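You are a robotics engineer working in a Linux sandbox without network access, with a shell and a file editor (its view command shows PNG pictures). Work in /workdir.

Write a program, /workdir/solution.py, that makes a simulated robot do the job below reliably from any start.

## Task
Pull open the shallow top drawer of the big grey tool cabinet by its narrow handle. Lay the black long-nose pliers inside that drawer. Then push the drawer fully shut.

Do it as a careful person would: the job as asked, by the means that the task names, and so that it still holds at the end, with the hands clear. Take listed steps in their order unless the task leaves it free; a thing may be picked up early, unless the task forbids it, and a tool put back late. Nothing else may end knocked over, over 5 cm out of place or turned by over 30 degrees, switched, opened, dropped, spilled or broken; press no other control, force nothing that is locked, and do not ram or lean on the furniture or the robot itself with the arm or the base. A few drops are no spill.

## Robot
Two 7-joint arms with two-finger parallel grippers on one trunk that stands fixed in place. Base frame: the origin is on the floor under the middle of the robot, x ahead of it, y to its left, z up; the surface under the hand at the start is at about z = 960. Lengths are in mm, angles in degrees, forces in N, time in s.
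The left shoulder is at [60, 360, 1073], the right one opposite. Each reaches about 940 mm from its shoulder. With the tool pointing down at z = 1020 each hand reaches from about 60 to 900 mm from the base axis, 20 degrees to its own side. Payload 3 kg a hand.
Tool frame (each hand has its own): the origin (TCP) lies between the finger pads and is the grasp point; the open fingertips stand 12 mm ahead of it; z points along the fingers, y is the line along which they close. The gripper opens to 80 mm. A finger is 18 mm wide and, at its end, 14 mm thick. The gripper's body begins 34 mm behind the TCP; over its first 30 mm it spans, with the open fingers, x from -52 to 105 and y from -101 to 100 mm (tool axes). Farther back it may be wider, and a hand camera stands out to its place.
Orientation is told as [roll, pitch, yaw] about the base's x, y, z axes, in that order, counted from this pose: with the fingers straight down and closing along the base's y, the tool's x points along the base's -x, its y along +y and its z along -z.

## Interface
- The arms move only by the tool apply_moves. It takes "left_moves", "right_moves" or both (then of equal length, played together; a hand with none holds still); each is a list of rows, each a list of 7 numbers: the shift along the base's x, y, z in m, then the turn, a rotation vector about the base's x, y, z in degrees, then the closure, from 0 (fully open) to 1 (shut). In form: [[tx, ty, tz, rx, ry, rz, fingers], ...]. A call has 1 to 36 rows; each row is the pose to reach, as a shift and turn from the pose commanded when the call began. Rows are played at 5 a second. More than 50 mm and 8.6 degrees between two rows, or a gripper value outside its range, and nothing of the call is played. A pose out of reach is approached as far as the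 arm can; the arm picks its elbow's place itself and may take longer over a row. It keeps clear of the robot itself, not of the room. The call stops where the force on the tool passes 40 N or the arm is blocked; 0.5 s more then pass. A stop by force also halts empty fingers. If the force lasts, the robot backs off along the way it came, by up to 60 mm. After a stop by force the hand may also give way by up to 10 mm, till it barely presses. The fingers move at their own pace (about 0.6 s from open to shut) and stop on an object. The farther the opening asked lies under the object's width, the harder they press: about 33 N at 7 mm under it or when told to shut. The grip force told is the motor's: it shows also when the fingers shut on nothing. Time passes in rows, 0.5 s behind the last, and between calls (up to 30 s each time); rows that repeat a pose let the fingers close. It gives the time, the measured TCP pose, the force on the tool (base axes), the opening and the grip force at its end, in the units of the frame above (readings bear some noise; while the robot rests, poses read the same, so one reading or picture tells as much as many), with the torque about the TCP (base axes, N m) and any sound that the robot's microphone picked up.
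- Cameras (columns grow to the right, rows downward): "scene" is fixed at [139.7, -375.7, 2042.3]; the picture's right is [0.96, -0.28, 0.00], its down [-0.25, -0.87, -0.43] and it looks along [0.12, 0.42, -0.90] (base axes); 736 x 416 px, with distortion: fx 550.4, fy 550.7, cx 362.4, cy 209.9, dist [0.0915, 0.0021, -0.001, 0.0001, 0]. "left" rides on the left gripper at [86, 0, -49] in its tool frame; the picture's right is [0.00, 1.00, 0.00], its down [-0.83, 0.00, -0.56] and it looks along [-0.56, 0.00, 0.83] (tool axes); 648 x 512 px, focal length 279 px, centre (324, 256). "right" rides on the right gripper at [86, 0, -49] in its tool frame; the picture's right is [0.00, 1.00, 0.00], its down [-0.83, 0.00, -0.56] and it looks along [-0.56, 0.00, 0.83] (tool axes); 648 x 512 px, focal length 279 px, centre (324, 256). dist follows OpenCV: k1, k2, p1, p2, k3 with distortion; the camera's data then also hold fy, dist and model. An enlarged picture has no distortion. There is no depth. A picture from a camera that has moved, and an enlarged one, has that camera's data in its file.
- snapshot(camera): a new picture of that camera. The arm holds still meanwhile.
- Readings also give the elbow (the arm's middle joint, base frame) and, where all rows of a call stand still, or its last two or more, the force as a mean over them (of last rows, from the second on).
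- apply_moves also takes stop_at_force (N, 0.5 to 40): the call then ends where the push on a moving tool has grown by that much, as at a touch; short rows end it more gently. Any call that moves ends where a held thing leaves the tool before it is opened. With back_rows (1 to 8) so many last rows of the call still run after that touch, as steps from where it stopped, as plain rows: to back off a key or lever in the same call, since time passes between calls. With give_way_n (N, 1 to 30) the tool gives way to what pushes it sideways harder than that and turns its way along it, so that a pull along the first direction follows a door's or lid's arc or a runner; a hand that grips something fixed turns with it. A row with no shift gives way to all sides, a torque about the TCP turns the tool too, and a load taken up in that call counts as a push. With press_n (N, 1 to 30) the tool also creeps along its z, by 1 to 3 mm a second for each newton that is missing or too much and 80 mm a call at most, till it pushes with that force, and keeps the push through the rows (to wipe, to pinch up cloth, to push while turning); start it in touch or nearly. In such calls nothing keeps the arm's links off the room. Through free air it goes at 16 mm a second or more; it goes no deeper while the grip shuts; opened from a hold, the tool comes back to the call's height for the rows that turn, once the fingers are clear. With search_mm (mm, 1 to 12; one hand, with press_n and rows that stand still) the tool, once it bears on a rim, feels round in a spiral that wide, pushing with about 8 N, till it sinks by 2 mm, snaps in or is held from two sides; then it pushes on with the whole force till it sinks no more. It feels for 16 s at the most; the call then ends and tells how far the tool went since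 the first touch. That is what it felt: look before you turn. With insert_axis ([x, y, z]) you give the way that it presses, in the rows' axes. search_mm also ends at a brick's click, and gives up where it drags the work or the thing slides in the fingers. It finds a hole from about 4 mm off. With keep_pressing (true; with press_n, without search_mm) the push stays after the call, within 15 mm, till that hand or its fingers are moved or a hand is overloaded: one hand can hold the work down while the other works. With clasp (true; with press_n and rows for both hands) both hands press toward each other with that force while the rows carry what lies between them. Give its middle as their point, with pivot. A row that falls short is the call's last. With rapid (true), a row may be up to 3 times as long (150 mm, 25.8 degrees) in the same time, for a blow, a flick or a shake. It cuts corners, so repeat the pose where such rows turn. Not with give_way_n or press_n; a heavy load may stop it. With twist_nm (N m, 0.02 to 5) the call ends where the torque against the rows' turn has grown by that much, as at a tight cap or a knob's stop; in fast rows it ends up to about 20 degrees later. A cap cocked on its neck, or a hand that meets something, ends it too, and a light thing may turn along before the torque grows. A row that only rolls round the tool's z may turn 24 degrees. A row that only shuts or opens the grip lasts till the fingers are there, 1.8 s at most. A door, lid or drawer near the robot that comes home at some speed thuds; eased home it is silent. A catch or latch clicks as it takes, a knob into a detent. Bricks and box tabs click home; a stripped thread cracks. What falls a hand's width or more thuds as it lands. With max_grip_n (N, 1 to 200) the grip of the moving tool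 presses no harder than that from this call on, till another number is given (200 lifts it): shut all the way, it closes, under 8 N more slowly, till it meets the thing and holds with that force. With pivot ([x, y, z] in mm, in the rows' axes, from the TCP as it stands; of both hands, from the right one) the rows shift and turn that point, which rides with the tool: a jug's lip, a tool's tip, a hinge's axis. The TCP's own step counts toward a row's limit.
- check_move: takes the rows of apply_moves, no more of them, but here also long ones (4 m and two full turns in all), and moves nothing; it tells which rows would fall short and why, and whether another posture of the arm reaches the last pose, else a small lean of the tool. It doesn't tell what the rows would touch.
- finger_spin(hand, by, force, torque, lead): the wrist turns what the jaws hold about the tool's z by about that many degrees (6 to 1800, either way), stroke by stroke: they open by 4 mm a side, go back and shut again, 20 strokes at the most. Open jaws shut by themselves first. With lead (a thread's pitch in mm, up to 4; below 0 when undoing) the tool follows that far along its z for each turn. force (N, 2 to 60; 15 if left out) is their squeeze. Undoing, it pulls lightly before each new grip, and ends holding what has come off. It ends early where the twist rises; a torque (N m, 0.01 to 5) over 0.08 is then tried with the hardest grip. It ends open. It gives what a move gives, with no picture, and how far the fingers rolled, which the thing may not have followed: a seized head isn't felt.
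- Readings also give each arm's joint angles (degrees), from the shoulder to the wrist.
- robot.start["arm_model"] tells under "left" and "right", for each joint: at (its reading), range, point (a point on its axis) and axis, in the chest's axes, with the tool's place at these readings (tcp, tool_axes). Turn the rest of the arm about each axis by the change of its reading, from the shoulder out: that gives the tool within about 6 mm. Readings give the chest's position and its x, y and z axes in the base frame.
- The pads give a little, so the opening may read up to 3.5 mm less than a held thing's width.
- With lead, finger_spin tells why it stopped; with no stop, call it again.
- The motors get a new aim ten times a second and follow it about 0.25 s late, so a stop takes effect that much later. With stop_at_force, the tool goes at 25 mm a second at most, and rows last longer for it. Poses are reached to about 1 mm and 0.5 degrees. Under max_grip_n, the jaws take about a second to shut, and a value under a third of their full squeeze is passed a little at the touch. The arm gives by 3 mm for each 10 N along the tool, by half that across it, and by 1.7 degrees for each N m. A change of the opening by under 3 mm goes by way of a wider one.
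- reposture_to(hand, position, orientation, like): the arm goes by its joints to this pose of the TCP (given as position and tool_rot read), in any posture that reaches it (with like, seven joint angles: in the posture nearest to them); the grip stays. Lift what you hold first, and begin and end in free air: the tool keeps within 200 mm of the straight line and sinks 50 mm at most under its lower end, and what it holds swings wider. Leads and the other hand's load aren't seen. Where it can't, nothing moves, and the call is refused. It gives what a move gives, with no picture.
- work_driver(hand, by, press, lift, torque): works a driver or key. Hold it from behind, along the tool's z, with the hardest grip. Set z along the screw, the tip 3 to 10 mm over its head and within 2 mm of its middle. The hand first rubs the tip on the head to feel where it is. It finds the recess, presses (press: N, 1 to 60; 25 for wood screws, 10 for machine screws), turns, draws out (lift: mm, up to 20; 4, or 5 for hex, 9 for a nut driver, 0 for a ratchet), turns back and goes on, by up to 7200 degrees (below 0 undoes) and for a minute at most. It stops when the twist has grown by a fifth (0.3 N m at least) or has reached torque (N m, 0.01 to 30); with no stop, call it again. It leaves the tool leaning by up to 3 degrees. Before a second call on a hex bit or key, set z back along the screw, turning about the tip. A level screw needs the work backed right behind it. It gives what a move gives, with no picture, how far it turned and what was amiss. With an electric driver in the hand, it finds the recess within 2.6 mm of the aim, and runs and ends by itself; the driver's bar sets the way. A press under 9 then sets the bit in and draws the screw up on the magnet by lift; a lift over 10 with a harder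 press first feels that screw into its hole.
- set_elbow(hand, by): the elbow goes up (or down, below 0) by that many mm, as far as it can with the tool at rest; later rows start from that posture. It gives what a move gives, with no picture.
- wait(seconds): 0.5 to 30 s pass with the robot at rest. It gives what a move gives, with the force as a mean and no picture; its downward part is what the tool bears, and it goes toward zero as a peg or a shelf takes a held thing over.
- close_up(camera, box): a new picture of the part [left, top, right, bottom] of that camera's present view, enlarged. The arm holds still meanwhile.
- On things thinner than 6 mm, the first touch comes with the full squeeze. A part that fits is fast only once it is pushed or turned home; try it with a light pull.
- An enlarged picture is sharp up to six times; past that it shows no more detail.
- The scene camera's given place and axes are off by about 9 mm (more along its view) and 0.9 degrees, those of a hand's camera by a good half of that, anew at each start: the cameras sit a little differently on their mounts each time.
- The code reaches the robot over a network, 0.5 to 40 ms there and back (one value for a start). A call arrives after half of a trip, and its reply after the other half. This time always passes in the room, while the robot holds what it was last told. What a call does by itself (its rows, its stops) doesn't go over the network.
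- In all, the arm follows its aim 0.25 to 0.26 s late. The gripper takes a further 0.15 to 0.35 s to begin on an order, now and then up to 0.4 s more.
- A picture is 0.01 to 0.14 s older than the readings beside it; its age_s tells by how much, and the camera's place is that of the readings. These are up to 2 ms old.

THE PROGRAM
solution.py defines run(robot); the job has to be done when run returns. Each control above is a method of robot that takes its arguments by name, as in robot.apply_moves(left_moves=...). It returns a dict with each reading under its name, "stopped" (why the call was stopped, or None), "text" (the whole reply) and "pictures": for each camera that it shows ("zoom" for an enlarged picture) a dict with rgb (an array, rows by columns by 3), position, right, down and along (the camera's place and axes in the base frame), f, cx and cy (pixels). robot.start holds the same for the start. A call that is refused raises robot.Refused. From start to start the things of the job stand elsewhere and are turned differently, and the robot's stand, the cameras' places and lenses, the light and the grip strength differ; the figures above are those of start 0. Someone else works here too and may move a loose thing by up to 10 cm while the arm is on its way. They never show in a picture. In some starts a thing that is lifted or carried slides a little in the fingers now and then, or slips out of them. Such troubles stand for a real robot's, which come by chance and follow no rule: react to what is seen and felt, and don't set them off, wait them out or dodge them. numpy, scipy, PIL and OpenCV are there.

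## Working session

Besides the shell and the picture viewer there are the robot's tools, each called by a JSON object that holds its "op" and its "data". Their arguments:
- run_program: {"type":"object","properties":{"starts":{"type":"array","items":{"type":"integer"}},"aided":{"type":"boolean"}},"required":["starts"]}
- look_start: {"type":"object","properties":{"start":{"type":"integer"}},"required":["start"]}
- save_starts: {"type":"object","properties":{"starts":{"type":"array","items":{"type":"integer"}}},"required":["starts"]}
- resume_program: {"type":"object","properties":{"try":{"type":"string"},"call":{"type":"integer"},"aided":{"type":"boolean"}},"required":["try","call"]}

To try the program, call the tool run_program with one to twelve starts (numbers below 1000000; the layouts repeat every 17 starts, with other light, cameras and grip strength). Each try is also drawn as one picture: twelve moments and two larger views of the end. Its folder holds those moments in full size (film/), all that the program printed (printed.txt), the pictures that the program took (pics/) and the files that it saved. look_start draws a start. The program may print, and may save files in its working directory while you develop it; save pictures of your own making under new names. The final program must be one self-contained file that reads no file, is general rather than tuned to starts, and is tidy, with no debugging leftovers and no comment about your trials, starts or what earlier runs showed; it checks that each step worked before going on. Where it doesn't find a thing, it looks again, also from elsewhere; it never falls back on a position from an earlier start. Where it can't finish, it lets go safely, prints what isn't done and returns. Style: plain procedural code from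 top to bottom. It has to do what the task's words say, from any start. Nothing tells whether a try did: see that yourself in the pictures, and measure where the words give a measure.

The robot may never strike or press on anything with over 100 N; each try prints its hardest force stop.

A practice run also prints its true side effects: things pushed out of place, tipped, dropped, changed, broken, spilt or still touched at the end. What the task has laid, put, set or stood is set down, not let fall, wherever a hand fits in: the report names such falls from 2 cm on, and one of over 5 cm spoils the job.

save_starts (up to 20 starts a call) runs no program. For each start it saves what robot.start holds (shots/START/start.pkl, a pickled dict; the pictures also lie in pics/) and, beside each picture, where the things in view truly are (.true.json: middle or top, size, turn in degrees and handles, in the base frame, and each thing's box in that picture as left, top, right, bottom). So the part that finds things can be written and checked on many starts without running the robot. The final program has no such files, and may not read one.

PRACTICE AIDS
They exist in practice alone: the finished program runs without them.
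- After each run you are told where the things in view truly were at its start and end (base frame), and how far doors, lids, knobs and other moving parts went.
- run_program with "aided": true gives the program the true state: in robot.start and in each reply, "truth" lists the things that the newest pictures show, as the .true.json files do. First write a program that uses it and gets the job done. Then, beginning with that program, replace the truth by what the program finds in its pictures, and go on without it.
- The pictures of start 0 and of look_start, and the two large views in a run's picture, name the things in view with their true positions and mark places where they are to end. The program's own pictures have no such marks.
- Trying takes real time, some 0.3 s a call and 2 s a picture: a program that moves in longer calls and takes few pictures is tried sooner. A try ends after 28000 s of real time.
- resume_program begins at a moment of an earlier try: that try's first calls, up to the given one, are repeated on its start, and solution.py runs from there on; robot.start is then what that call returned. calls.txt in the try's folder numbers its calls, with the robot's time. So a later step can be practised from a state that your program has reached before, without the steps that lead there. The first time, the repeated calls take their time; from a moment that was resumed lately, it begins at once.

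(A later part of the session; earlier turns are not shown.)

```bash
cd /workdir && cat src/a_head.py && cat src/d_job.py
```

```text
"""Open the tool cabinet's top drawer, lay the long-nose pliers in it and shut it again.

Lengths are in mm and angles in degrees. A tool pose is a position and [roll, pitch, yaw].
The cabinet's own frame has its origin on the floor under the middle of the shut handle's
front face, with x into the cabinet and y to the left.
"""
import functools
import itertools

import cv2
import numpy as np
from scipy import ndimage, optimize
from scipy.spatial.transform import Rotation

# The robot.
DOWN = np.diag([-1.0, 1.0, -1.0])
SIDE = {"left": 1.0, "right": -1.0}
SHOULDER = {"left": np.array([60.0, 360.0, 1073.0]), "right": np.array([60.0, -360.0, 1073.0])}
FULL_GAP = 80.0
# The gripper's body, the block on its back, the camera with its bracket, and the last links (tool axes).
HAND_BOXES = [((-26, -103, -100), (26, 103, -34)), ((-33, -55, -100), (33, 55, -42)), ((-53, -25, -92), (0, 25, -42)),
              ((66, -22, -75), (106, 22, -33)), ((30, -12, -110), (80, 12, -55)), ((-50, -92, -260), (50, 92, -100))]
# The black pad's outline as the hand camera sees it: tool x, outward from its face, tool z.
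PAD = np.array([[9, 9.9, 11.4], [9, -0.6, 11.4], [-2, -0.9, 11.9], [-7, -0.4, 8.0],
                [-9, 1.2, 3.4], [-9, 0.9, -3.9], [-9, 9.4, -4.1], [9, 9.4, -4.3]])

# The cabinet.
MAT_Z, RIM_Z, HANDLE_Z, FLOOR_Z, WALL_Z = 960.0, 968.0, 916.0, 852.0, 928.0
MAT_FRONT, MAT_BACK, MAT_HALF = 43.5, 480.5, 328.0
FACE_X, INSIDE_X, INSIDE_HALF, HANDLE_HALF, LIP_HEIGHT = 35.0, 52.0, 296.0, 290.0, 24.0

# One half of the pliers, as lines about the rivet with the nose along x.
PLIERS_HALF = [
    [(-10, 11), (-22, 15)],
    [(-22, 19), (-40, 24), (-60, 27.5), (-80, 29), (-100, 28.3), (-120, 25.5), (-126, 19.5),
     (-120, 13.5), (-100, 15), (-80, 16), (-60, 14), (-40, 9.5), (-26, 6), (-22, 19)],
    [(-24, 7.5), (-10, 4.5)],
    [(-6, -10.5), (0, -11.3), (13, -11.5), (52, -1.5)],
    [(14, -1.5), (15, -7.5), (30, -4.5)],
    [(3.6, 0), (2.5, 2.5), (0, 3.6), (-2.5, 2.5), (-3.6, 0)],
]
PLIERS_MIDDLE, BALANCE_POINT = 6.5, (-41, 0, 0)
SEEN_ON_MAT, SEEN_IN_DRAWER, SEEN_FROM_CLOSE = 0.58, 0.51, 0.42
# Spots to take the pliers by: along them, across them, slant of the sides, width, cost.
# The first lie near the balance point. The others have parallel sides, so a leaning hand can't squeeze them out.
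LIFT_SPOTS = [(-41, 0, 0, 51, 0.0), (-56, 20.2, -9, 14, 0.3), (-56, -20.2, 9, 14, 0.3), (-36, 0, 0, 49, 0.6)]
HANDLE_SPOTS = [(-58, 20.5, -8, 14, 0.3), (-58, -20.5, 8, 14, 0.3), (-88, 22.3, 2, 14, 0.3), (-88, -22.3, -2, 14, 0.3),
                (-110, 20.6, 6, 14, 0.6), (-110, -20.6, -6, 14, 0.6)]
DRAG_SPOTS = [(6, 0, 0, 23, 0.0), (-88, 0, 0, 58, 0.2), (15, 0, 0, 23, 0.8), *HANDLE_SPOTS]
PRESS_SPOTS = [(0, 0, 0, 23, 1.0), (18, 0, 0, 23, 1.5), *HANDLE_SPOTS]
# Stances of the hand at a spot: roll, pitch, and yaw from the spot's sides. A rolled hand presses with one finger.
UPRIGHT = [(0, 0, 0), (0, 0, 180)]
PITCHED = list(itertools.product([0], (0, -10, -18, 15, 26, 35, 42), (0, 180)))
ROLLED = list(itertools.product((-12, 12, -24, 24), (0, 20, 36, 48), range(0, 360, 15)))
CARRY_Z, HIGH_Z = 1070.0, 1130.0


# ---------------------------------------------------------------- moving and looking

def pose(bot, hand):
    position, angles = np.array(bot["now"][hand + "_position"]), np.array(bot["now"][hand + "_tool_rot"])
    angles[2] = unwrap_yaw(hand, position, angles[2])
    return position, angles


def finger_gap(bot, hand):
    return bot["now"][hand + "_finger_gap"]


def play(bot, hand, rows, **options):
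    """Plays rows of shift (mm) and turn with the present closure; tells why they stopped, if they did."""
    rows = [[*(float(v) / 1000 for v in shift), *map(float, turn), bot["closure"][hand]] for shift, turn in rows]
    bot["now"] = bot["robot"].apply_moves(**{hand + "_moves": rows}, **options)
    return bot["now"]["stopped"]


def set_fingers(bot, hand, gap, rows=1):
    bot["closure"][hand] = float(np.clip(1 - gap / FULL_GAP, 0, 1))
    play(bot, hand, [(np.zeros(3), np.zeros(3))] * rows)


def slide(bot, hand, shift, step, **options):
    """Shifts the tool from where it is told to be, by `step` a row."""
    count = max(1, int(np.ceil(np.linalg.norm(shift) / step)))
    for done in range(0, count, 36):
        rows = [(np.multiply(shift, (k + 1) / count), np.zeros(3)) for k in range(min(36, count - done))]
        if play(bot, hand, rows, **options):
            return True
    return False


def rows_from(path):
    first, axes = path[0][0], tool_axes(path[0][1])
    return [(position - first, Rotation.from_matrix(tool_axes(angles) @ axes.T).as_rotvec(degrees=True))
            for position, angles in path[1:]]


def move(bot, hand, *poses, step=40.0):
    """Moves through the poses in free air; tells whether the last one was reached."""
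    path = path_poses(pose(bot, hand), poses, step)
    for first in range(0, len(path) - 1, 21):
        part = path[first:first + 22]
        stopped = play(bot, hand, rows_from(part))
        position, angles = pose(bot, hand)
        if stopped or np.linalg.norm(position - part[-1][0]) > 8 or np.abs(wrap(angles - part[-1][1])).max() > 5:
            return False
    return True


def travel(bot, hand, *poses, step=40.0):
    if not move(bot, hand, *poses, step=step):
        raise RuntimeError(f"the {hand} hand did not get to {np.round(poses[-1][0])}")


def rise(bot, hand, z=HIGH_Z):
    position = pose(bot, hand)[0]
    if position[2] < z - 5:
        slide(bot, hand, [0, 0, z - position[2]], 30.0)


def swing(bot, hand, position, angles):
    """Goes up, and then over everything toward this pose, never quite stretching the arm."""
    rise(bot, hand)
    path = path_poses(pose(bot, hand), [(within_reach(hand, position, angles), angles)], 38.0)[1:]
    return move(bot, hand, *[(within_reach(hand, *step), step[1]) for step in path], step=44.0)


def rest(bot, hand):
    """Takes the hand up and out of the other's way, with its elbow above the arm."""
    place = np.array([400.0, 360.0 * SIDE[hand], 1350.0])
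    position, angles = pose(bot, hand)
    if np.linalg.norm(position - place) > 20 or np.abs(angles).max() > 30:
        swing(bot, hand, place, np.zeros(3))
    straighten_arm(bot, hand)


def straighten_arm(bot, hand):
    """High in free air, brings an arm whose elbow has swung aside back to its upright posture."""
    if abs(bot["now"][hand + "_joint angles"][2]) > 45:
        position, angles = pose(bot, hand)
        try:
            bot["now"] = bot["robot"].reposture_to(hand=hand, position=position.tolist(), orientation=wrap(angles).tolist(),
                                                   like=bot["robot"].start[hand + "_joint angles"])
        except bot["robot"].Refused:
            bot["now"] = bot["robot"].set_elbow(hand=hand, by=150)


def look(bot, hand):
    picture = bot["robot"].snapshot(camera=hand)["pictures"][hand]
    state = (*pose(bot, hand), finger_gap(bot, hand))
    if hand not in bot["camera"]:
        bot["camera"][hand] = camera_error(picture, *state)[0]
    return make_view(picture, bot["camera"][hand], *state)


def look_from(bot, hand, position, pitch=0.0, yaw=0.0):
    bot["closure"][hand] = 0.0
    swing(bot, hand, np.array(position, float), np.array([0.0, pitch, yaw]))
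    return look(bot, hand)


def nearest_hand(bot, point):
    return min(SIDE, key=lambda hand: np.linalg.norm(point - SHOULDER[hand]) + np.linalg.norm(point - pose(bot, hand)[0]) / 2)


# ---------------------------------------------------------------- the cabinet and its drawer

def survey(bot):
    """Finds the cabinet, and roughly the pliers. The pitch sets the pads against the light wall."""
    views = []
    for x, left_y, right_y in ((400, 50, -360), (330, 300, -100), (520, 150, -360)):
        spots = {"left": [x, left_y, 1350], "right": [x, right_y, 1350]}
        order = sorted(SIDE, key=lambda hand: -SIDE[hand] * (spots[hand][1] - pose(bot, hand)[0][1]))
        views += [look_from(bot, hand, spots[hand], -15.0) for hand in order]
        cabinet = find_cabinet(views)
        if cabinet is not None:
            pliers = max((search_mat(view, cabinet) for view in views), key=lambda found: found["score"])
            return cabinet, pliers["origin"] if pliers["score"] > 0.45 else to_base(cabinet, [260, 0, MAT_Z])
    raise RuntimeError("the tool cabinet was not found")


def handle_approach(cabinet):
    """The hand for the handle, its place along the handle and its level pose, fingers closing upright.

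    The arm comes across from its own side, which leaves its wrist room in front of the trunk.
    """
    hand = "left" if cabinet["origin"][1] < 0 else "right"
    wanted = to_local(cabinet, [cabinet["origin"][0], -120 * SIDE[hand], 0])[1]
    y = float(np.clip(wanted, 35 - HANDLE_HALF, HANDLE_HALF - 35))
    slant = float(np.clip((y - wanted) / 4, -22, 22))
    tip = 12 * np.cos(np.radians(slant)) + 9 * abs(np.sin(np.radians(slant)))
    return {"hand": hand, "y": y, "tip": tip, "angles": np.array([90 * SIDE[hand], 0, cabinet["yaw"] + slant - 90 * SIDE[hand]])}


def handle_way(cabinet, grip, opening):
    """Poses from high above the drawer down to just in front of its handle."""
    y, inward = grip["y"], 30 * SIDE[grip["hand"]]
    spots = [(-95, y + inward, 1130), (min(-opening - 25, -70), y, 1060), (-opening - 36, y, 1000), (-opening - 36, y, HANDLE_Z)]
    return [(to_base(cabinet, spot), grip["angles"]) for spot in spots]


def go_to_handle(bot, cabinet, grip, opening):
    hand = grip["hand"]
    rest(bot, other_hand(hand))
    swing(bot, hand, *turning_pose(cabinet, hand))
    straighten_arm(bot, hand)
    bot["closure"][hand] = 1.0
    travel(bot, hand, *handle_way(cabinet, grip, opening))


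def leave_handle(bot, cabinet, grip, opening):
    hand = grip["hand"]
    travel(bot, hand, *handle_way(cabinet, grip, opening)[::-1], turning_pose(cabinet, hand))
    straighten_arm(bot, hand)


def turning_pose(cabinet, hand):
    return np.array([cabinet["origin"][0] - 40, 50 * SIDE[hand], 1250.0]), np.zeros(3)


def other_hand(hand):
    return "right" if hand == "left" else "left"


def handle_x(bot, cabinet, grip):
    """Where the handle's face is in the cabinet's frame, if the fingertips are on it."""
    return to_local(cabinet, pose(bot, grip["hand"])[0])[0] + grip["tip"]


def touch_handle(bot, cabinet, grip, limit):
    """Feels forward with shut fingers; tells where the handle's face is."""
    distance = limit - handle_x(bot, cabinet, grip)
    if not slide(bot, grip["hand"], cabinet["axes"][:, 0] * distance, 2.0, stop_at_force=3):
        raise RuntimeError("the drawer's handle was not felt where it was seen")
    return handle_x(bot, cabinet, grip)


def open_drawer(bot, cabinet, grip):
    """Pinches the handle and pulls; tells how far the drawer is open. Sets the cabinet's frame by touch."""
    hand, inward = grip["hand"], cabinet["axes"][:, 0]
    go_to_handle(bot, cabinet, grip, 0.0)
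    cabinet["origin"] = cabinet["origin"] + inward * touch_handle(bot, cabinet, grip, 16.0)
    wanted, opening = min(290.0, cabinet["origin"][0] - 180.0), 0.0
    for _ in range(4):
        slide(bot, hand, -10 * inward, 10.0)
        set_fingers(bot, hand, 62)
        target = to_base(cabinet, [3 - opening, grip["y"], HANDLE_Z])
        slide(bot, hand, target - pose(bot, hand)[0], 5.0, stop_at_force=8)
        set_fingers(bot, hand, 0, 3)
        start = to_local(cabinet, pose(bot, hand)[0])[0]
        if abs(finger_gap(bot, hand) - LIP_HEIGHT) < 5 and not slide(bot, hand, -20 * inward, 4.0, give_way_n=6):
            slide(bot, hand, (opening + 20 - wanted) * inward, 14.0, give_way_n=6)
        held = abs(finger_gap(bot, hand) - LIP_HEIGHT) < 5
        opening += start - to_local(cabinet, pose(bot, hand)[0])[0]
        set_fingers(bot, hand, 62)
        slide(bot, hand, -36 * inward, 18.0)
        if held and opening > wanted - 25:
            leave_handle(bot, cabinet, grip, opening)
            return opening
        set_fingers(bot, hand, 0)
        opening = -touch_handle(bot, cabinet, grip, 16.0)
    slide(bot, hand, -30 * inward, 15.0)
    raise RuntimeError("the drawer would not come open")


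def shut_drawer(bot, cabinet, grip, opening):
    """Pushes the handle home with shut fingers, and feels again whether it stays there."""
    hand, inward = grip["hand"], cabinet["axes"][:, 0]
    go_to_handle(bot, cabinet, grip, opening)
    opening = -touch_handle(bot, cabinet, grip, 16.0)
    for force in (20, 28, 35):
        if opening > 45:
            slide(bot, hand, 12 * inward, 4.0)
            slide(bot, hand, (opening - 12 - 30) * inward, 12.0)
        slide(bot, hand, (12 - handle_x(bot, cabinet, grip)) * inward, 2.0, stop_at_force=force)
        slide(bot, hand, -14 * inward, 7.0)
        opening = -touch_handle(bot, cabinet, grip, 16.0)
        if opening < 1.5:
            break
    slide(bot, hand, -20 * inward, 10.0)
    leave_handle(bot, cabinet, grip, max(opening, 0.0))
    if opening >= 1.5:
        raise RuntimeError(f"the drawer stays {opening:.0f} mm open")


# ---------------------------------------------------------------- the pliers

def search_mat(view, cabinet):
    depth, sides = (MAT_FRONT, MAT_BACK), (-MAT_HALF, MAT_HALF)
    view = dict(view, clear=view["clear"] & box_in_view(view, cabinet, depth, sides, [MAT_Z]))
    return search_pliers(view, cabinet, depth, sides, MAT_Z + PLIERS_MIDDLE)


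def search_drawer(view, cabinet, opening):
    front, sides = INSIDE_X - opening, (-INSIDE_HALF, INSIDE_HALF)
    floor = box_in_view(view, cabinet, (front + 4, 200), sides, [FLOOR_Z])
    top = box_in_view(view, cabinet, (FACE_X - 5, 300), (-MAT_HALF - 12, MAT_HALF + 12), (WALL_Z, RIM_Z))
    view = dict(view, clear=view["clear"] & floor & ~top)
    return search_pliers(view, cabinet, (front, FACE_X + 60), sides, FLOOR_Z + PLIERS_MIDDLE)


def look_into_drawer(bot, hand, cabinet, opening, y):
    return look_from(bot, hand, to_base(cabinet, [INSIDE_X + 170 - opening, np.clip(y, -200, 200), 1150]), 10.0)


def is_seen(pliers):
    return pliers["score"] > (SEEN_ON_MAT if pliers["origin"][2] > WALL_Z else SEEN_IN_DRAWER)


def find_pliers(bot, cabinet, opening, hint):
    """Looks at the drawer and the mat, first around the hint. Gives the pliers, the looking hand and its views."""
    for spot in [hint] + [to_base(cabinet, [x, y, MAT_Z]) for x, y in ((200, 220), (330, 60), (200, -150))]:
        hand = nearest_hand(bot, spot)
        rest(bot, other_hand(hand))
        x, y, _ = to_local(cabinet, spot)
        inside = look_into_drawer(bot, hand, cabinet, opening, y - 110 * SIDE[hand] if x > 0 else y)
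        far = within_reach(hand, to_base(cabinet, [max(x, 150) + 90, y + 20 * SIDE[hand], 1190]), np.zeros(3))
        views = [look_from(bot, hand, place) for place in (far - [180, 90 * SIDE[hand], 0], far)]
        sightings = [search_mat(view, cabinet) for view in views] + [search_drawer(inside, cabinet, opening)]
        if any(map(is_seen, sightings)):
            return max(filter(is_seen, sightings), key=lambda found: found["score"]), hand, [inside] + views
    raise RuntimeError("the pliers were not found")


def in_the_way(views, cabinet, opening, pliers):
    return np.vstack([cabinet_points(cabinet, opening), standing_on_mat(views, cabinet, pliers),
                      lying_in_drawer(views[0], cabinet, opening, pliers)])


def choose_grasp(bot, hand, views, pliers, cabinet, opening, barred):
    """A grasp that lifts the pliers or else drags them, and the obstacles. Where room is short, it takes more looks."""
    hands = [side for side in (hand, other_hand(hand)) if abs(to_local(cabinet, SHOULDER[side])[1]) < 700]
    obstacles = in_the_way(views, cabinet, opening, pliers)
    options = lifting_grasps(pliers, hands, np.vstack([obstacles, *barred]), cabinet)
    if not options and pliers["origin"][2] > WALL_Z:
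        y = to_local(cabinet, pliers["origin"])[1]
        beside = look_from(bot, hand, to_base(cabinet, [270, y - 190 * np.sign(y), 1230]), 8.0)
        behind = look_from(bot, hand, to_base(cabinet, [300, y - 60 * np.sign(y), 1170]), 15.0, -160.0 * SIDE[hand])
        obstacles = in_the_way(views + [beside, behind], cabinet, opening, pliers)
        options = lifting_grasps(pliers, hands, np.vstack([obstacles, *barred]), cabinet)
    return options[0] if options else plan_drag(pliers, hands, np.vstack([obstacles, *barred]), cabinet, opening), obstacles


def feel_down(bot, hand, z):
    """Lowers the tool gently to a touch, at most to 6 mm under z; tells how far above z it touched, or None."""
    for lowest, step in ((z + 12, 5.0), (z - 6, 2.0)):
        drop = pose(bot, hand)[0][2] - lowest
        if drop > 0 and slide(bot, hand, [0, 0, -drop], step, stop_at_force=3):
            return pose(bot, hand)[0][2] - z
    return None


def take_pliers(bot, grasp):
    """Goes over the pliers and takes them, looking again on the way down. Gives their pose as taken, or None."""
    hand, angles, spot = grasp["hand"], grasp["angles"], grasp["spot"]
    rest(bot, other_hand(hand))
    bot["closure"][hand] = 0.0
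    if not (swing(bot, hand, np.append(grasp["position"][:2], HIGH_Z), angles)
            and move(bot, hand, (grasp["position"] + [0, 0, 75], angles))):
        return None
    pliers = search_pliers(look(bot, hand), grasp["pliers"], (-24, 24), (-24, 24), 0.0, range(-24, 16, 3))
    position, angles = grasp_pose(pliers, hand, spot, grasp["stance"])
    if not is_seen(pliers) or np.linalg.norm(position - grasp["position"]) > 16 or abs(wrap(angles - grasp["angles"])[2]) > 6:
        return None
    bot["closure"][hand] = 1 - grasp["gap"] / FULL_GAP
    if not move(bot, hand, (position + [0, 0, 45], angles), step=8.0):
        return None
    slide(bot, hand, np.append((position - pose(bot, hand)[0])[:2], -10.0), 10.0)
    touch = feel_down(bot, hand, position[2])
    if touch is None or touch > 3.5:
        return None
    if grasp["press"]:
        return pliers
    if refine_pliers(look(bot, hand), pliers)["score"] < SEEN_FROM_CLOSE:
        return None
    set_fingers(bot, hand, 0, 3)
    if abs(finger_gap(bot, hand) - spot[3]) > (9 if "goal" in grasp else 4.5):
        set_fingers(bot, hand, grasp["gap"])
        return None
    bot["holding"] = hand
    return pliers if spot[1] else dict(pliers, spread=0.0)


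def holds(bot, hand):
    return finger_gap(bot, hand) > 3 and "left the tool" not in bot["now"]["text"]


def let_go(bot, hand):
    set_fingers(bot, hand, min(finger_gap(bot, hand) + 14, FULL_GAP))
    bot["holding"] = None
    slide(bot, hand, [0, 0, 30], 10.0)


def lay_in_drawer(bot, hand, pliers, cabinet, opening, obstacles):
    """Carries the pinched pliers to a free place in the drawer; tells whether they were set down there."""
    start, angles = pose(bot, hand)
    gap, tried, touches = finger_gap(bot, hand) + 14, [], []
    for _ in range(3):
        laying = plan_laying(hand, start, angles, gap, pliers, cabinet, opening, obstacles, tried)
        if laying is None:
            break
        goal, turned = laying
        if tried:
            way = [(np.append(tried[-1][:2], goal[2] + 50), pose(bot, hand)[1]), (goal + [0, 0, 50], turned)]
        else:
            way = plan_carry(hand, start, angles, pliers, laying, cabinet, obstacles)
        corners = [way[0], *way, way[-1]]
        arrived = move(bot, hand, *corners, (goal + [0, 0, 42], turned), step=32.0)
        if holds(bot, hand) and not arrived:
            raise RuntimeError("the pliers did not get over their place in the drawer")
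        touch = feel_down(bot, hand, goal[2]) if holds(bot, hand) else None
        if not holds(bot, hand):
            return False
        # A touch as high as at another place means that the pliers hang low, not that a tool lies under them.
        if touch is not None and (touch < 8 or any(abs(touch - other) < 2 and touch < 16 for other in touches)):
            let_go(bot, hand)
            return True
        tried.append(goal)
        touches += [] if touch is None else [touch]
    raise RuntimeError("no free place for the pliers was found in the drawer")


def drag_pliers(bot, grasp):
    hand = grasp["hand"]
    start, angles = pose(bot, hand)
    if grasp["press"]:
        shares = [0.0, 0.0, *np.linspace(0, 1, min(int(np.linalg.norm(grasp["shift"]) / 9) + 2, 34))]
        play(bot, hand, [(share * grasp["shift"], np.zeros(3)) for share in shares], press_n=6, insert_axis=[0, 0, -1])
    else:
        start[2] += 1.5
        move(bot, hand, (start, angles), (start + grasp["shift"], angles + grasp["turn"]), step=12.0)
    let_go(bot, hand)


def stow_pliers(bot, cabinet, opening, hint):
    """Fetches the pliers from wherever they are until they are seen lying in the drawer."""
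    failed, tries_inside = [], 0
    for _ in range(20):
        pliers, hand, views = find_pliers(bot, cabinet, opening, hint)
        hint, inside = pliers["origin"], pliers["origin"][2] < WALL_Z
        tries_inside += inside
        failed = [grasp for grasp in failed if distance_apart(pliers, grasp["pliers"]) < 12]
        grasp, obstacles = choose_grasp(bot, hand, views, pliers, cabinet, opening, list(map(finger_places, failed)))
        if inside and (grasp is None or tries_inside > 4):
            print("The pliers lie in the drawer as they slipped in; the hand could not lay them anew.")
            return
        if grasp is None and not failed:
            raise RuntimeError("the hand has no room to take the pliers")
        failed = failed + [grasp] if grasp else []
        pliers = grasp and take_pliers(bot, grasp)
        if pliers is None:
            continue
        if "goal" in grasp:
            drag_pliers(bot, grasp)
            hint = grasp["goal"]["origin"]
            continue
        hand = grasp["hand"]
        laid = lay_in_drawer(bot, hand, pliers, cabinet, opening, obstacles)
        hint, failed, bot["holding"] = pose(bot, hand)[0], [], None
        if not laid:
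            print("The pliers slipped out of the fingers; looking for them.")
        elif is_seen(search_drawer(look_into_drawer(bot, hand, cabinet, opening, to_local(cabinet, hint)[1]), cabinet, opening)):
            return
    raise RuntimeError("the pliers could not be brought into the drawer")


def stand_down(bot):
    """Sets down what is held, opens the hands and takes them up and away."""
    hand = bot["holding"]
    if hand is not None and holds(bot, hand) and feel_down(bot, hand, FLOOR_Z + 12) is not None:
        let_go(bot, hand)
    for hand in SIDE:
        position, angles = pose(bot, hand)
        if abs(angles[0]) > 45 and position[2] < RIM_Z:
            set_fingers(bot, hand, 62)
            slide(bot, hand, -30 * tool_axes(angles)[:, 2], 15.0)
        rest(bot, hand)


def run(robot):
    bot = {"robot": robot, "now": robot.start, "closure": {"left": 0.0, "right": 0.0}, "camera": {}, "holding": None}
    to_do = ["open the top drawer", "lay the pliers in it", "shut the drawer"]
    try:
        cabinet, hint = survey(bot)
        grip = handle_approach(cabinet)
        opening = open_drawer(bot, cabinet, grip)
        to_do.pop(0)
        stow_pliers(bot, cabinet, opening, hint)
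        to_do.pop(0)
        shut_drawer(bot, cabinet, grip, opening)
        print("Done: the pliers lie in the top drawer and it is shut.")
    except (RuntimeError, robot.Refused) as trouble:
        print(f"Stopped because {trouble}. Not done: {', '.join(to_do)}.")
        try:
            stand_down(bot)
        except robot.Refused as refusal:
            print(f"The hands could not be taken clear: {refusal}")
```

```bash
cd /workdir && cat src/b_see.py
```

```text
# ---------------------------------------------------------------- geometry

def turn_z(yaw):
    cos, sin = np.cos(np.radians(yaw)), np.sin(np.radians(yaw))
    return np.array([[cos, -sin, 0.0], [sin, cos, 0.0], [0.0, 0.0, 1.0]])


def tool_axes(angles):
    return Rotation.from_euler("xyz", angles, degrees=True).as_matrix() @ DOWN


def wrap(angle):
    return (angle + 180.0) % 360.0 - 180.0


def frame(origin, yaw):
    return {"origin": np.array(origin, float), "yaw": float(yaw), "axes": turn_z(yaw)}


def to_base(place, points):
    return np.asarray(points, float) @ place["axes"].T + place["origin"]


def to_local(place, points):
    return (np.asarray(points, float) - place["origin"]) @ place["axes"]


def grid(xs, ys, z):
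    return np.stack(np.broadcast_arrays(xs[:, None], ys[None, :], float(z)), -1)


def along_line(corners, spacing):
    """Evenly spread points on a polyline, and the line's direction at each."""
    points, directions = [], []
    corners = np.asarray(corners, float)
    for a, b in zip(corners[:-1], corners[1:]):
        length = np.linalg.norm(b - a)
        n = max(1, round(length / spacing))
        points += [a + (b - a) * (k + 0.5) / n for k in range(n)]
        directions += [(b - a) / length] * n
    return np.array(points), np.array(directions)


def path_poses(start, poses, step):
    """The poses of a path through these corners, cut into steps that fit a row."""
    path = [start]
    for position, angles in poses:
        first, turn = path[-1]
        count = int(max(np.linalg.norm(position - first) / step, np.abs(np.subtract(angles, turn)).sum() / 8.0)) + 1
        path += zip(np.linspace(first, position, count + 1)[1:], np.linspace(turn, angles, count + 1)[1:])
    return path


@functools.cache
def half_outline(spacing):
    return [np.vstack(part) for part in zip(*(along_line(line, spacing) for line in PLIERS_HALF))]


def pliers_half(side, yaw, spacing=3.0):
    """Outline of one half of the pliers: points and directions as complex numbers."""
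    return [part @ [1, side * 1j] * np.exp(1j * np.radians(yaw)) for part in half_outline(spacing)]


def pliers_outline(yaw, spread, spacing=3.0):
    halves = [pliers_half(side, yaw - side * spread / 2, spacing) for side in (1, -1)]
    return [np.concatenate(part) for part in zip(*halves)]


def pliers_points(pliers):
    flat = pliers_outline(0.0, pliers["spread"], 4.0)[0]
    return to_base(pliers, np.c_[flat.real, flat.imag, np.zeros(len(flat))])


def distance_apart(pliers, other):
    """How far any point of the pliers lies from its place in the other pose."""
    return np.linalg.norm(pliers_points(pliers) - pliers_points(other), axis=1).max()


# ---------------------------------------------------------------- pictures

def project(view, points):
    ray = np.asarray(points, float) - view["position"]
    depth = np.maximum(ray @ view["along"], 1.0)
    return np.stack([view["cx"] + view["f"] * (ray @ view["right"]) / depth,
                     view["cy"] + view["f"] * (ray @ view["down"]) / depth], -1)


def covered(view, points):
    """The part of the view that these points span."""
    mask = np.zeros(view["rgb"].shape[:2], np.uint8)
    return cv2.fillConvexPoly(mask, cv2.convexHull(project(view, points).clip(-3e4, 3e4).astype(np.int32)), 1) > 0


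def box_in_view(view, place, *spans):
    return covered(view, to_base(place, list(itertools.product(*spans))))


def sample(image, pixels):
    pixels = pixels.astype(np.float32)
    if image.dtype == bool:
        return sample(image.astype(np.float32), pixels) > 0.99
    return cv2.remap(image, pixels[..., 0], pixels[..., 1], cv2.INTER_LINEAR)


def log_grey(rgb):
    return np.log(rgb.astype(np.float32).mean(2) + 8.0)


def camera_error(picture, position, angles, gap):
    """How far the hand camera sits from its given place, in its own axes, by the pads it sees."""
    grey = cv2.GaussianBlur(log_grey(picture["rgb"]), (0, 0), 0.8)
    axes = np.array([picture["right"], picture["down"], picture["along"]])
    outline = along_line(np.vstack([PAD, PAD[:1]]), 1.5)[0] + [0, gap / 2, 0]
    pads = np.array([outline * [1, -1, 1], outline]) @ tool_axes(angles).T + position
    flat = project(picture, pads)
    step = np.roll(flat, -1, 1) - np.roll(flat, 1, 1)
    outward = step[..., ::-1] * [1, -1] / np.linalg.norm(step, axis=2, keepdims=True)
    outward *= np.sign(((flat - flat.mean(1, keepdims=True)) * outward).sum((1, 2)))[:, None, None]
    pads, outward = (pads.reshape(-1, 3) - picture["position"]) @ axes.T, outward.reshape(-1, 2)
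    best = np.zeros(3)
    for reach, spacing, width in ((15, 1.25, 3.5), (2, 0.4, 1.8), (0.6, 0.15, 1.2)):
        steps = np.arange(-reach, reach + 1e-6, spacing)
        trials = best + np.array(list(itertools.product(steps, repeat=3)))
        seen = pads - trials[:, None]
        pixels = seen[..., :2] / seen[..., 2:] * picture["f"] + [picture["cx"], picture["cy"]]
        rise = sample(grey, pixels + width * outward) - sample(grey, pixels - width * outward)
        scores = np.tanh(rise / 0.7).mean(1)
        best = trials[scores.argmax()]
    return best, float(scores.max())


def make_view(picture, error, position, angles, gap):
    """A picture with the camera's place corrected and the hand's own fingers masked out."""
    view = dict(picture, grey=log_grey(picture["rgb"]))
    view["position"] = picture["position"] + error @ [picture["right"], picture["down"], picture["along"]]
    view["clear"] = np.zeros(view["grey"].shape, bool)
    view["clear"][2:-2, 2:-2] = True
    parts = [itertools.product((-20, 20), (-90, 90), (-32,))]
    for side in (1, -1):
        tip = itertools.product((-10, 10), (side * (gap / 2 - 1.5), side * (gap / 2 + 16)), (13, -10))
        root = itertools.product((-12, 12), (side * (gap / 2 + 4), side * (gap / 2 + 28)), (-34,))
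        parts.append([*tip, *root])
    for part in parts:
        view["clear"] &= ~covered(view, np.array(list(part), float) @ tool_axes(angles).T + position)
    return view


def flatten(view, points):
    """The view's log brightness at these points, and where it shows them."""
    pixels = project(view, points)
    return sample(view["grey"], pixels), sample(view["clear"], pixels)


def mat_scores(views, poses, width):
    """How well a dark mat inside a bright rim fits the views, for cabinet poses (x, y, yaw)."""
    corners = [(MAT_FRONT, -MAT_HALF), (MAT_BACK, -MAT_HALF), (MAT_BACK, MAT_HALF), (MAT_FRONT, MAT_HALF)]
    points, directions = along_line(corners + corners[:1], 22.0)
    points, outward = points @ [1, 1j], directions @ [1, 1j] * -1j
    turn, shift = np.exp(1j * np.radians(poses[:, 2:])), poses[:, :1] + 1j * poses[:, 1:2]
    total, count = 0.0, 0.0
    for view in views:
        rings = [(points + side * width * outward) * turn + shift for side in (1, -1)]
        (outer, a), (inner, b) = [
            flatten(view, np.stack(np.broadcast_arrays(ring.real, ring.imag, RIM_Z), -1)) for ring in rings]
        total = total + (np.tanh((outer - inner) / 0.8) * (a & b)).sum(1)
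        count = count + (a & b).sum(1)
    return total / np.maximum(count, 0.5 * len(points) * len(views))


def find_cabinet(views):
    """The cabinet's frame from the mat on its top, or None."""
    coarse = np.array(list(itertools.product(range(300, 800, 16), range(-700, 700, 16), range(-24, 25, 4))), float)
    scores = np.concatenate([mat_scores(views, part, 14.0) for part in np.array_split(coarse, 8)])
    results = []
    for best in coarse[np.argsort(-scores)[:4]]:
        for spacing, width in ((5.0, 8.0), (2.0, 4.0), (0.6, 2.5)):
            trials = best + np.array(list(itertools.product(range(-4, 5), repeat=3))) * [spacing, spacing, spacing / 6]
            scores = mat_scores(views, trials, width)
            best = trials[scores.argmax()]
        results.append((float(scores.max()), *best))
    score, x, y, yaw = max(results)
    return dict(frame([x, y, 0.0], yaw), score=score) if score > 0.3 else None


def edge_field(view, points, blur):
    """Edge directions on a grid of points, as doubled angles whose size saturates with contrast. Shading is left out."""
    grey, seen = flatten(view, points)
    shrink = np.linalg.norm(points[1, 0] - points[0, 0]) / 5.0
    slope = 0j
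    for unit, order in ((1, (1, 0)), (1j, (0, 1))):
        rise = ndimage.gaussian_filter(grey, blur, order=order)
        shading = cv2.medianBlur(cv2.resize(rise, None, fx=shrink, fy=shrink, interpolation=cv2.INTER_AREA), 5)
        slope = slope + unit * (rise - cv2.resize(shading, rise.shape[::-1]))
    seen = ndimage.binary_erosion(seen, iterations=2)
    power = np.abs(slope) ** 2
    floor = 2.0 * np.median(power[seen]) + 1e-5 if seen.any() else 1.0
    return (-slope ** 2 / (power + floor) * seen).astype(np.complex64), seen


def outline_score(field, seen, points, directions):
    """How well outline points (complex, in cells of the field) lie along its edges."""
    cells = np.array([points.real, points.imag])
    fit = (ndimage.map_coordinates(field, cells, order=1) * np.conj(directions) ** 2).real
    visible = ndimage.map_coordinates(seen, cells, order=0)
    return fit.sum() / max(visible.sum(), 0.7 * len(points))


def refine_pliers(view, guess):
    """The pliers' pose that fits the view best near a guess, with its score."""
    points = to_base(guess, grid(np.arange(-165.0, 90), np.arange(-90.0, 90), 0))
    best = np.array([0.0, 0.0, 0.0, guess["spread"]])
    for blur, size in ((2.2, 3.0), (1.0, 1.0)):
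        field, seen = edge_field(view, points, blur)

        def misfit(x):
            outline, directions = pliers_outline(x[2], np.clip(x[3], 0, 30))
            return -outline_score(field, seen, outline + complex(165 + x[0], 90 + x[1]), directions)

        simplex = best + np.vstack([np.zeros(4), size * np.eye(4)])
        fit = optimize.minimize(misfit, best, method="Nelder-Mead",
                                options={"initial_simplex": simplex, "xatol": 0.15, "fatol": 1e-3})
        best = fit.x
    found = frame(to_base(guess, [best[0], best[1], 0]), wrap(guess["yaw"] + best[2]))
    return dict(found, spread=float(np.clip(best[3], 0, 30)), score=-float(fit.fun))


def search_pliers(view, place, x_range, y_range, z, yaws=range(0, 360, 3)):
    """The best fit of the pliers with their rivet in a rectangle of the frame `place`."""
    cell, border, bins = 2.0, 68, 16
    xs, ys = [np.arange(low - border * cell, high + border * cell, cell) for low, high in (x_range, y_range)]
    field, _ = edge_field(view, to_base(place, grid(xs, ys, z)), 0.9)
    responses = [cv2.GaussianBlur((field * np.exp(-2j * np.pi * k / bins)).real.astype(np.float32), (0, 0), 0.7)
                 for k in range(bins)]
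    rows, columns = len(xs) - 2 * border, len(ys) - 2 * border
    halves = {}

    def half_score(side, yaw):
        if (side, yaw % 360) not in halves:
            points, directions = pliers_half(side, yaw, 6.0)
            total = np.zeros((rows, columns), np.float32)
            for point, direction in zip(points / cell + border * (1 + 1j), directions):
                i, j = round(point.real), round(point.imag)
                total += responses[round(np.angle(direction) / np.pi * bins) % bins][i:i + rows, j:j + columns]
            halves[side, yaw % 360] = total / len(points)
        return halves[side, yaw % 360]

    peaks = []
    for yaw, spread in itertools.product(yaws, range(0, 31, 3)):
        scores = half_score(1, yaw) + half_score(-1, yaw + spread)
        i, j = np.unravel_index(scores.argmax(), scores.shape)
        peaks.append((scores[i, j] - 0.002 * spread, xs[i + border], ys[j + border], yaw + spread / 2, spread))
    guesses = []
    for _, x, y, yaw, spread in sorted(peaks, reverse=True):
        guess = dict(frame(to_base(place, [x, y, z]), place["yaw"] + yaw), spread=spread)
        if len(guesses) < 4 and all(distance_apart(guess, other) > 10 for other in guesses):
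            guesses.append(guess)
    return max((refine_pliers(view, guess) for guess in guesses), key=lambda found: found["score"])


def without_pliers(view, pliers):
    """Where the view shows something other than the fingers and the pliers."""
    points = np.vstack([pliers_points(pliers) + corner for corner in itertools.product((-6, 6), repeat=3)])
    return view["clear"] & ~covered(view, points)


def without_specks(mask, cells):
    labels, count = ndimage.label(mask)
    return np.isin(labels, 1 + np.flatnonzero(np.bincount(labels.ravel(), minlength=count + 1)[1:] > cells))


def standing_on_mat(views, cabinet, pliers):
    """Points that fill the tall things on the mat: what no view shows to be bare mat."""
    xs, ys = np.arange(MAT_FRONT, MAT_BACK, 5.0), np.arange(-MAT_HALF, MAT_HALF, 5.0)
    masks = []
    for view in views:
        known = without_pliers(view, pliers)
        for z in (MAT_Z, RIM_Z):
            known &= box_in_view(view, cabinet, (MAT_FRONT + 10, MAT_BACK - 14), (10 - MAT_HALF, MAT_HALF - 10), [z])
        rgb = cv2.GaussianBlur(view["rgb"], (0, 0), 1.0).astype(np.float32) + 8.0
        if not known.any():
            continue
        grey = rgb.mean(2)
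        bare = np.median(rgb[known & (grey <= np.percentile(grey[known], 65))], 0)
        ratio = np.log(rgb / bare)
        thing = (ratio.mean(2) > 0.42) | (np.ptp(ratio, axis=2) > 0.35)
        thing = ndimage.binary_dilation(ndimage.binary_closing(thing & known, iterations=3))
        masks.append((view, thing & known, ~thing & known))
    top = np.zeros((len(xs), len(ys)))
    for z in (995.0, 1005.0, 1015.0, 1025.0, 1035.0):
        points = to_base(cabinet, grid(xs, ys, z))
        shown, free = np.zeros(top.shape, bool), np.zeros(top.shape, bool)
        for view, thing, bare in masks:
            pixels = project(view, points)
            shown |= sample(thing, pixels)
            free |= sample(bare, pixels)
        top[ndimage.binary_opening(shown & ~free, np.ones((2, 2)))] = z + 5.0
    return columns(cabinet, xs, ys, top * without_specks(top > 0, 30), MAT_Z)


def lying_in_drawer(view, cabinet, opening, pliers):
    """Points that fill the tools on the open drawer's floor, and the floor that is out of sight."""
    xs, ys = np.arange(INSIDE_X + 12 - opening, FACE_X, 2.0), np.arange(25 - INSIDE_HALF, INSIDE_HALF - 25, 2.0)
    pixels = project(view, to_base(cabinet, grid(xs, ys, FLOOR_Z + 14)))
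    known = sample(without_pliers(view, pliers), pixels)
    colour = np.log(cv2.medianBlur(sample(view["rgb"], pixels), 3) + 8.0)
    ratio = colour - ndimage.median_filter(colour, size=(1, 61, 1), mode="reflect")
    stands_out = ndimage.binary_opening((np.abs(ratio.mean(2)) > 0.25) | (np.ptp(ratio, axis=2) > 0.25), np.ones((2, 2)))
    edges = np.abs(ndimage.gaussian_filter(colour.mean(2), (1.5, 0.8), order=(0, 1)))
    thing = (stands_out | (edges > 0.04 + 3 * np.median(edges))) & ndimage.binary_erosion(known, iterations=3, border_value=1)
    thing = ndimage.binary_fill_holes(ndimage.binary_closing(without_specks(thing, 40), iterations=4))
    top = np.where(thing | ~sample(view["clear"], pixels), FLOOR_Z + 32, 0.0)
    return columns(cabinet, xs[::2], ys[::2], top[::2, ::2], FLOOR_Z)


def columns(place, xs, ys, top, floor):
    """Points on the top and the sides of a height map."""
    tops = (top > 0) & ((ndimage.minimum_filter(top, 3) < top) | (np.indices(top.shape) % 2 == 0).all(0))
    points = [grid(xs, ys, 0)[tops] + top[tops][:, None] * [0, 0, 1]]
    for z in np.arange(floor + 4, top.max(), 12.0):
        filled = top > z
        points.append(grid(xs, ys, z)[filled & ~ndimage.binary_erosion(filled)])
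    return to_base(place, np.vstack(points))
```

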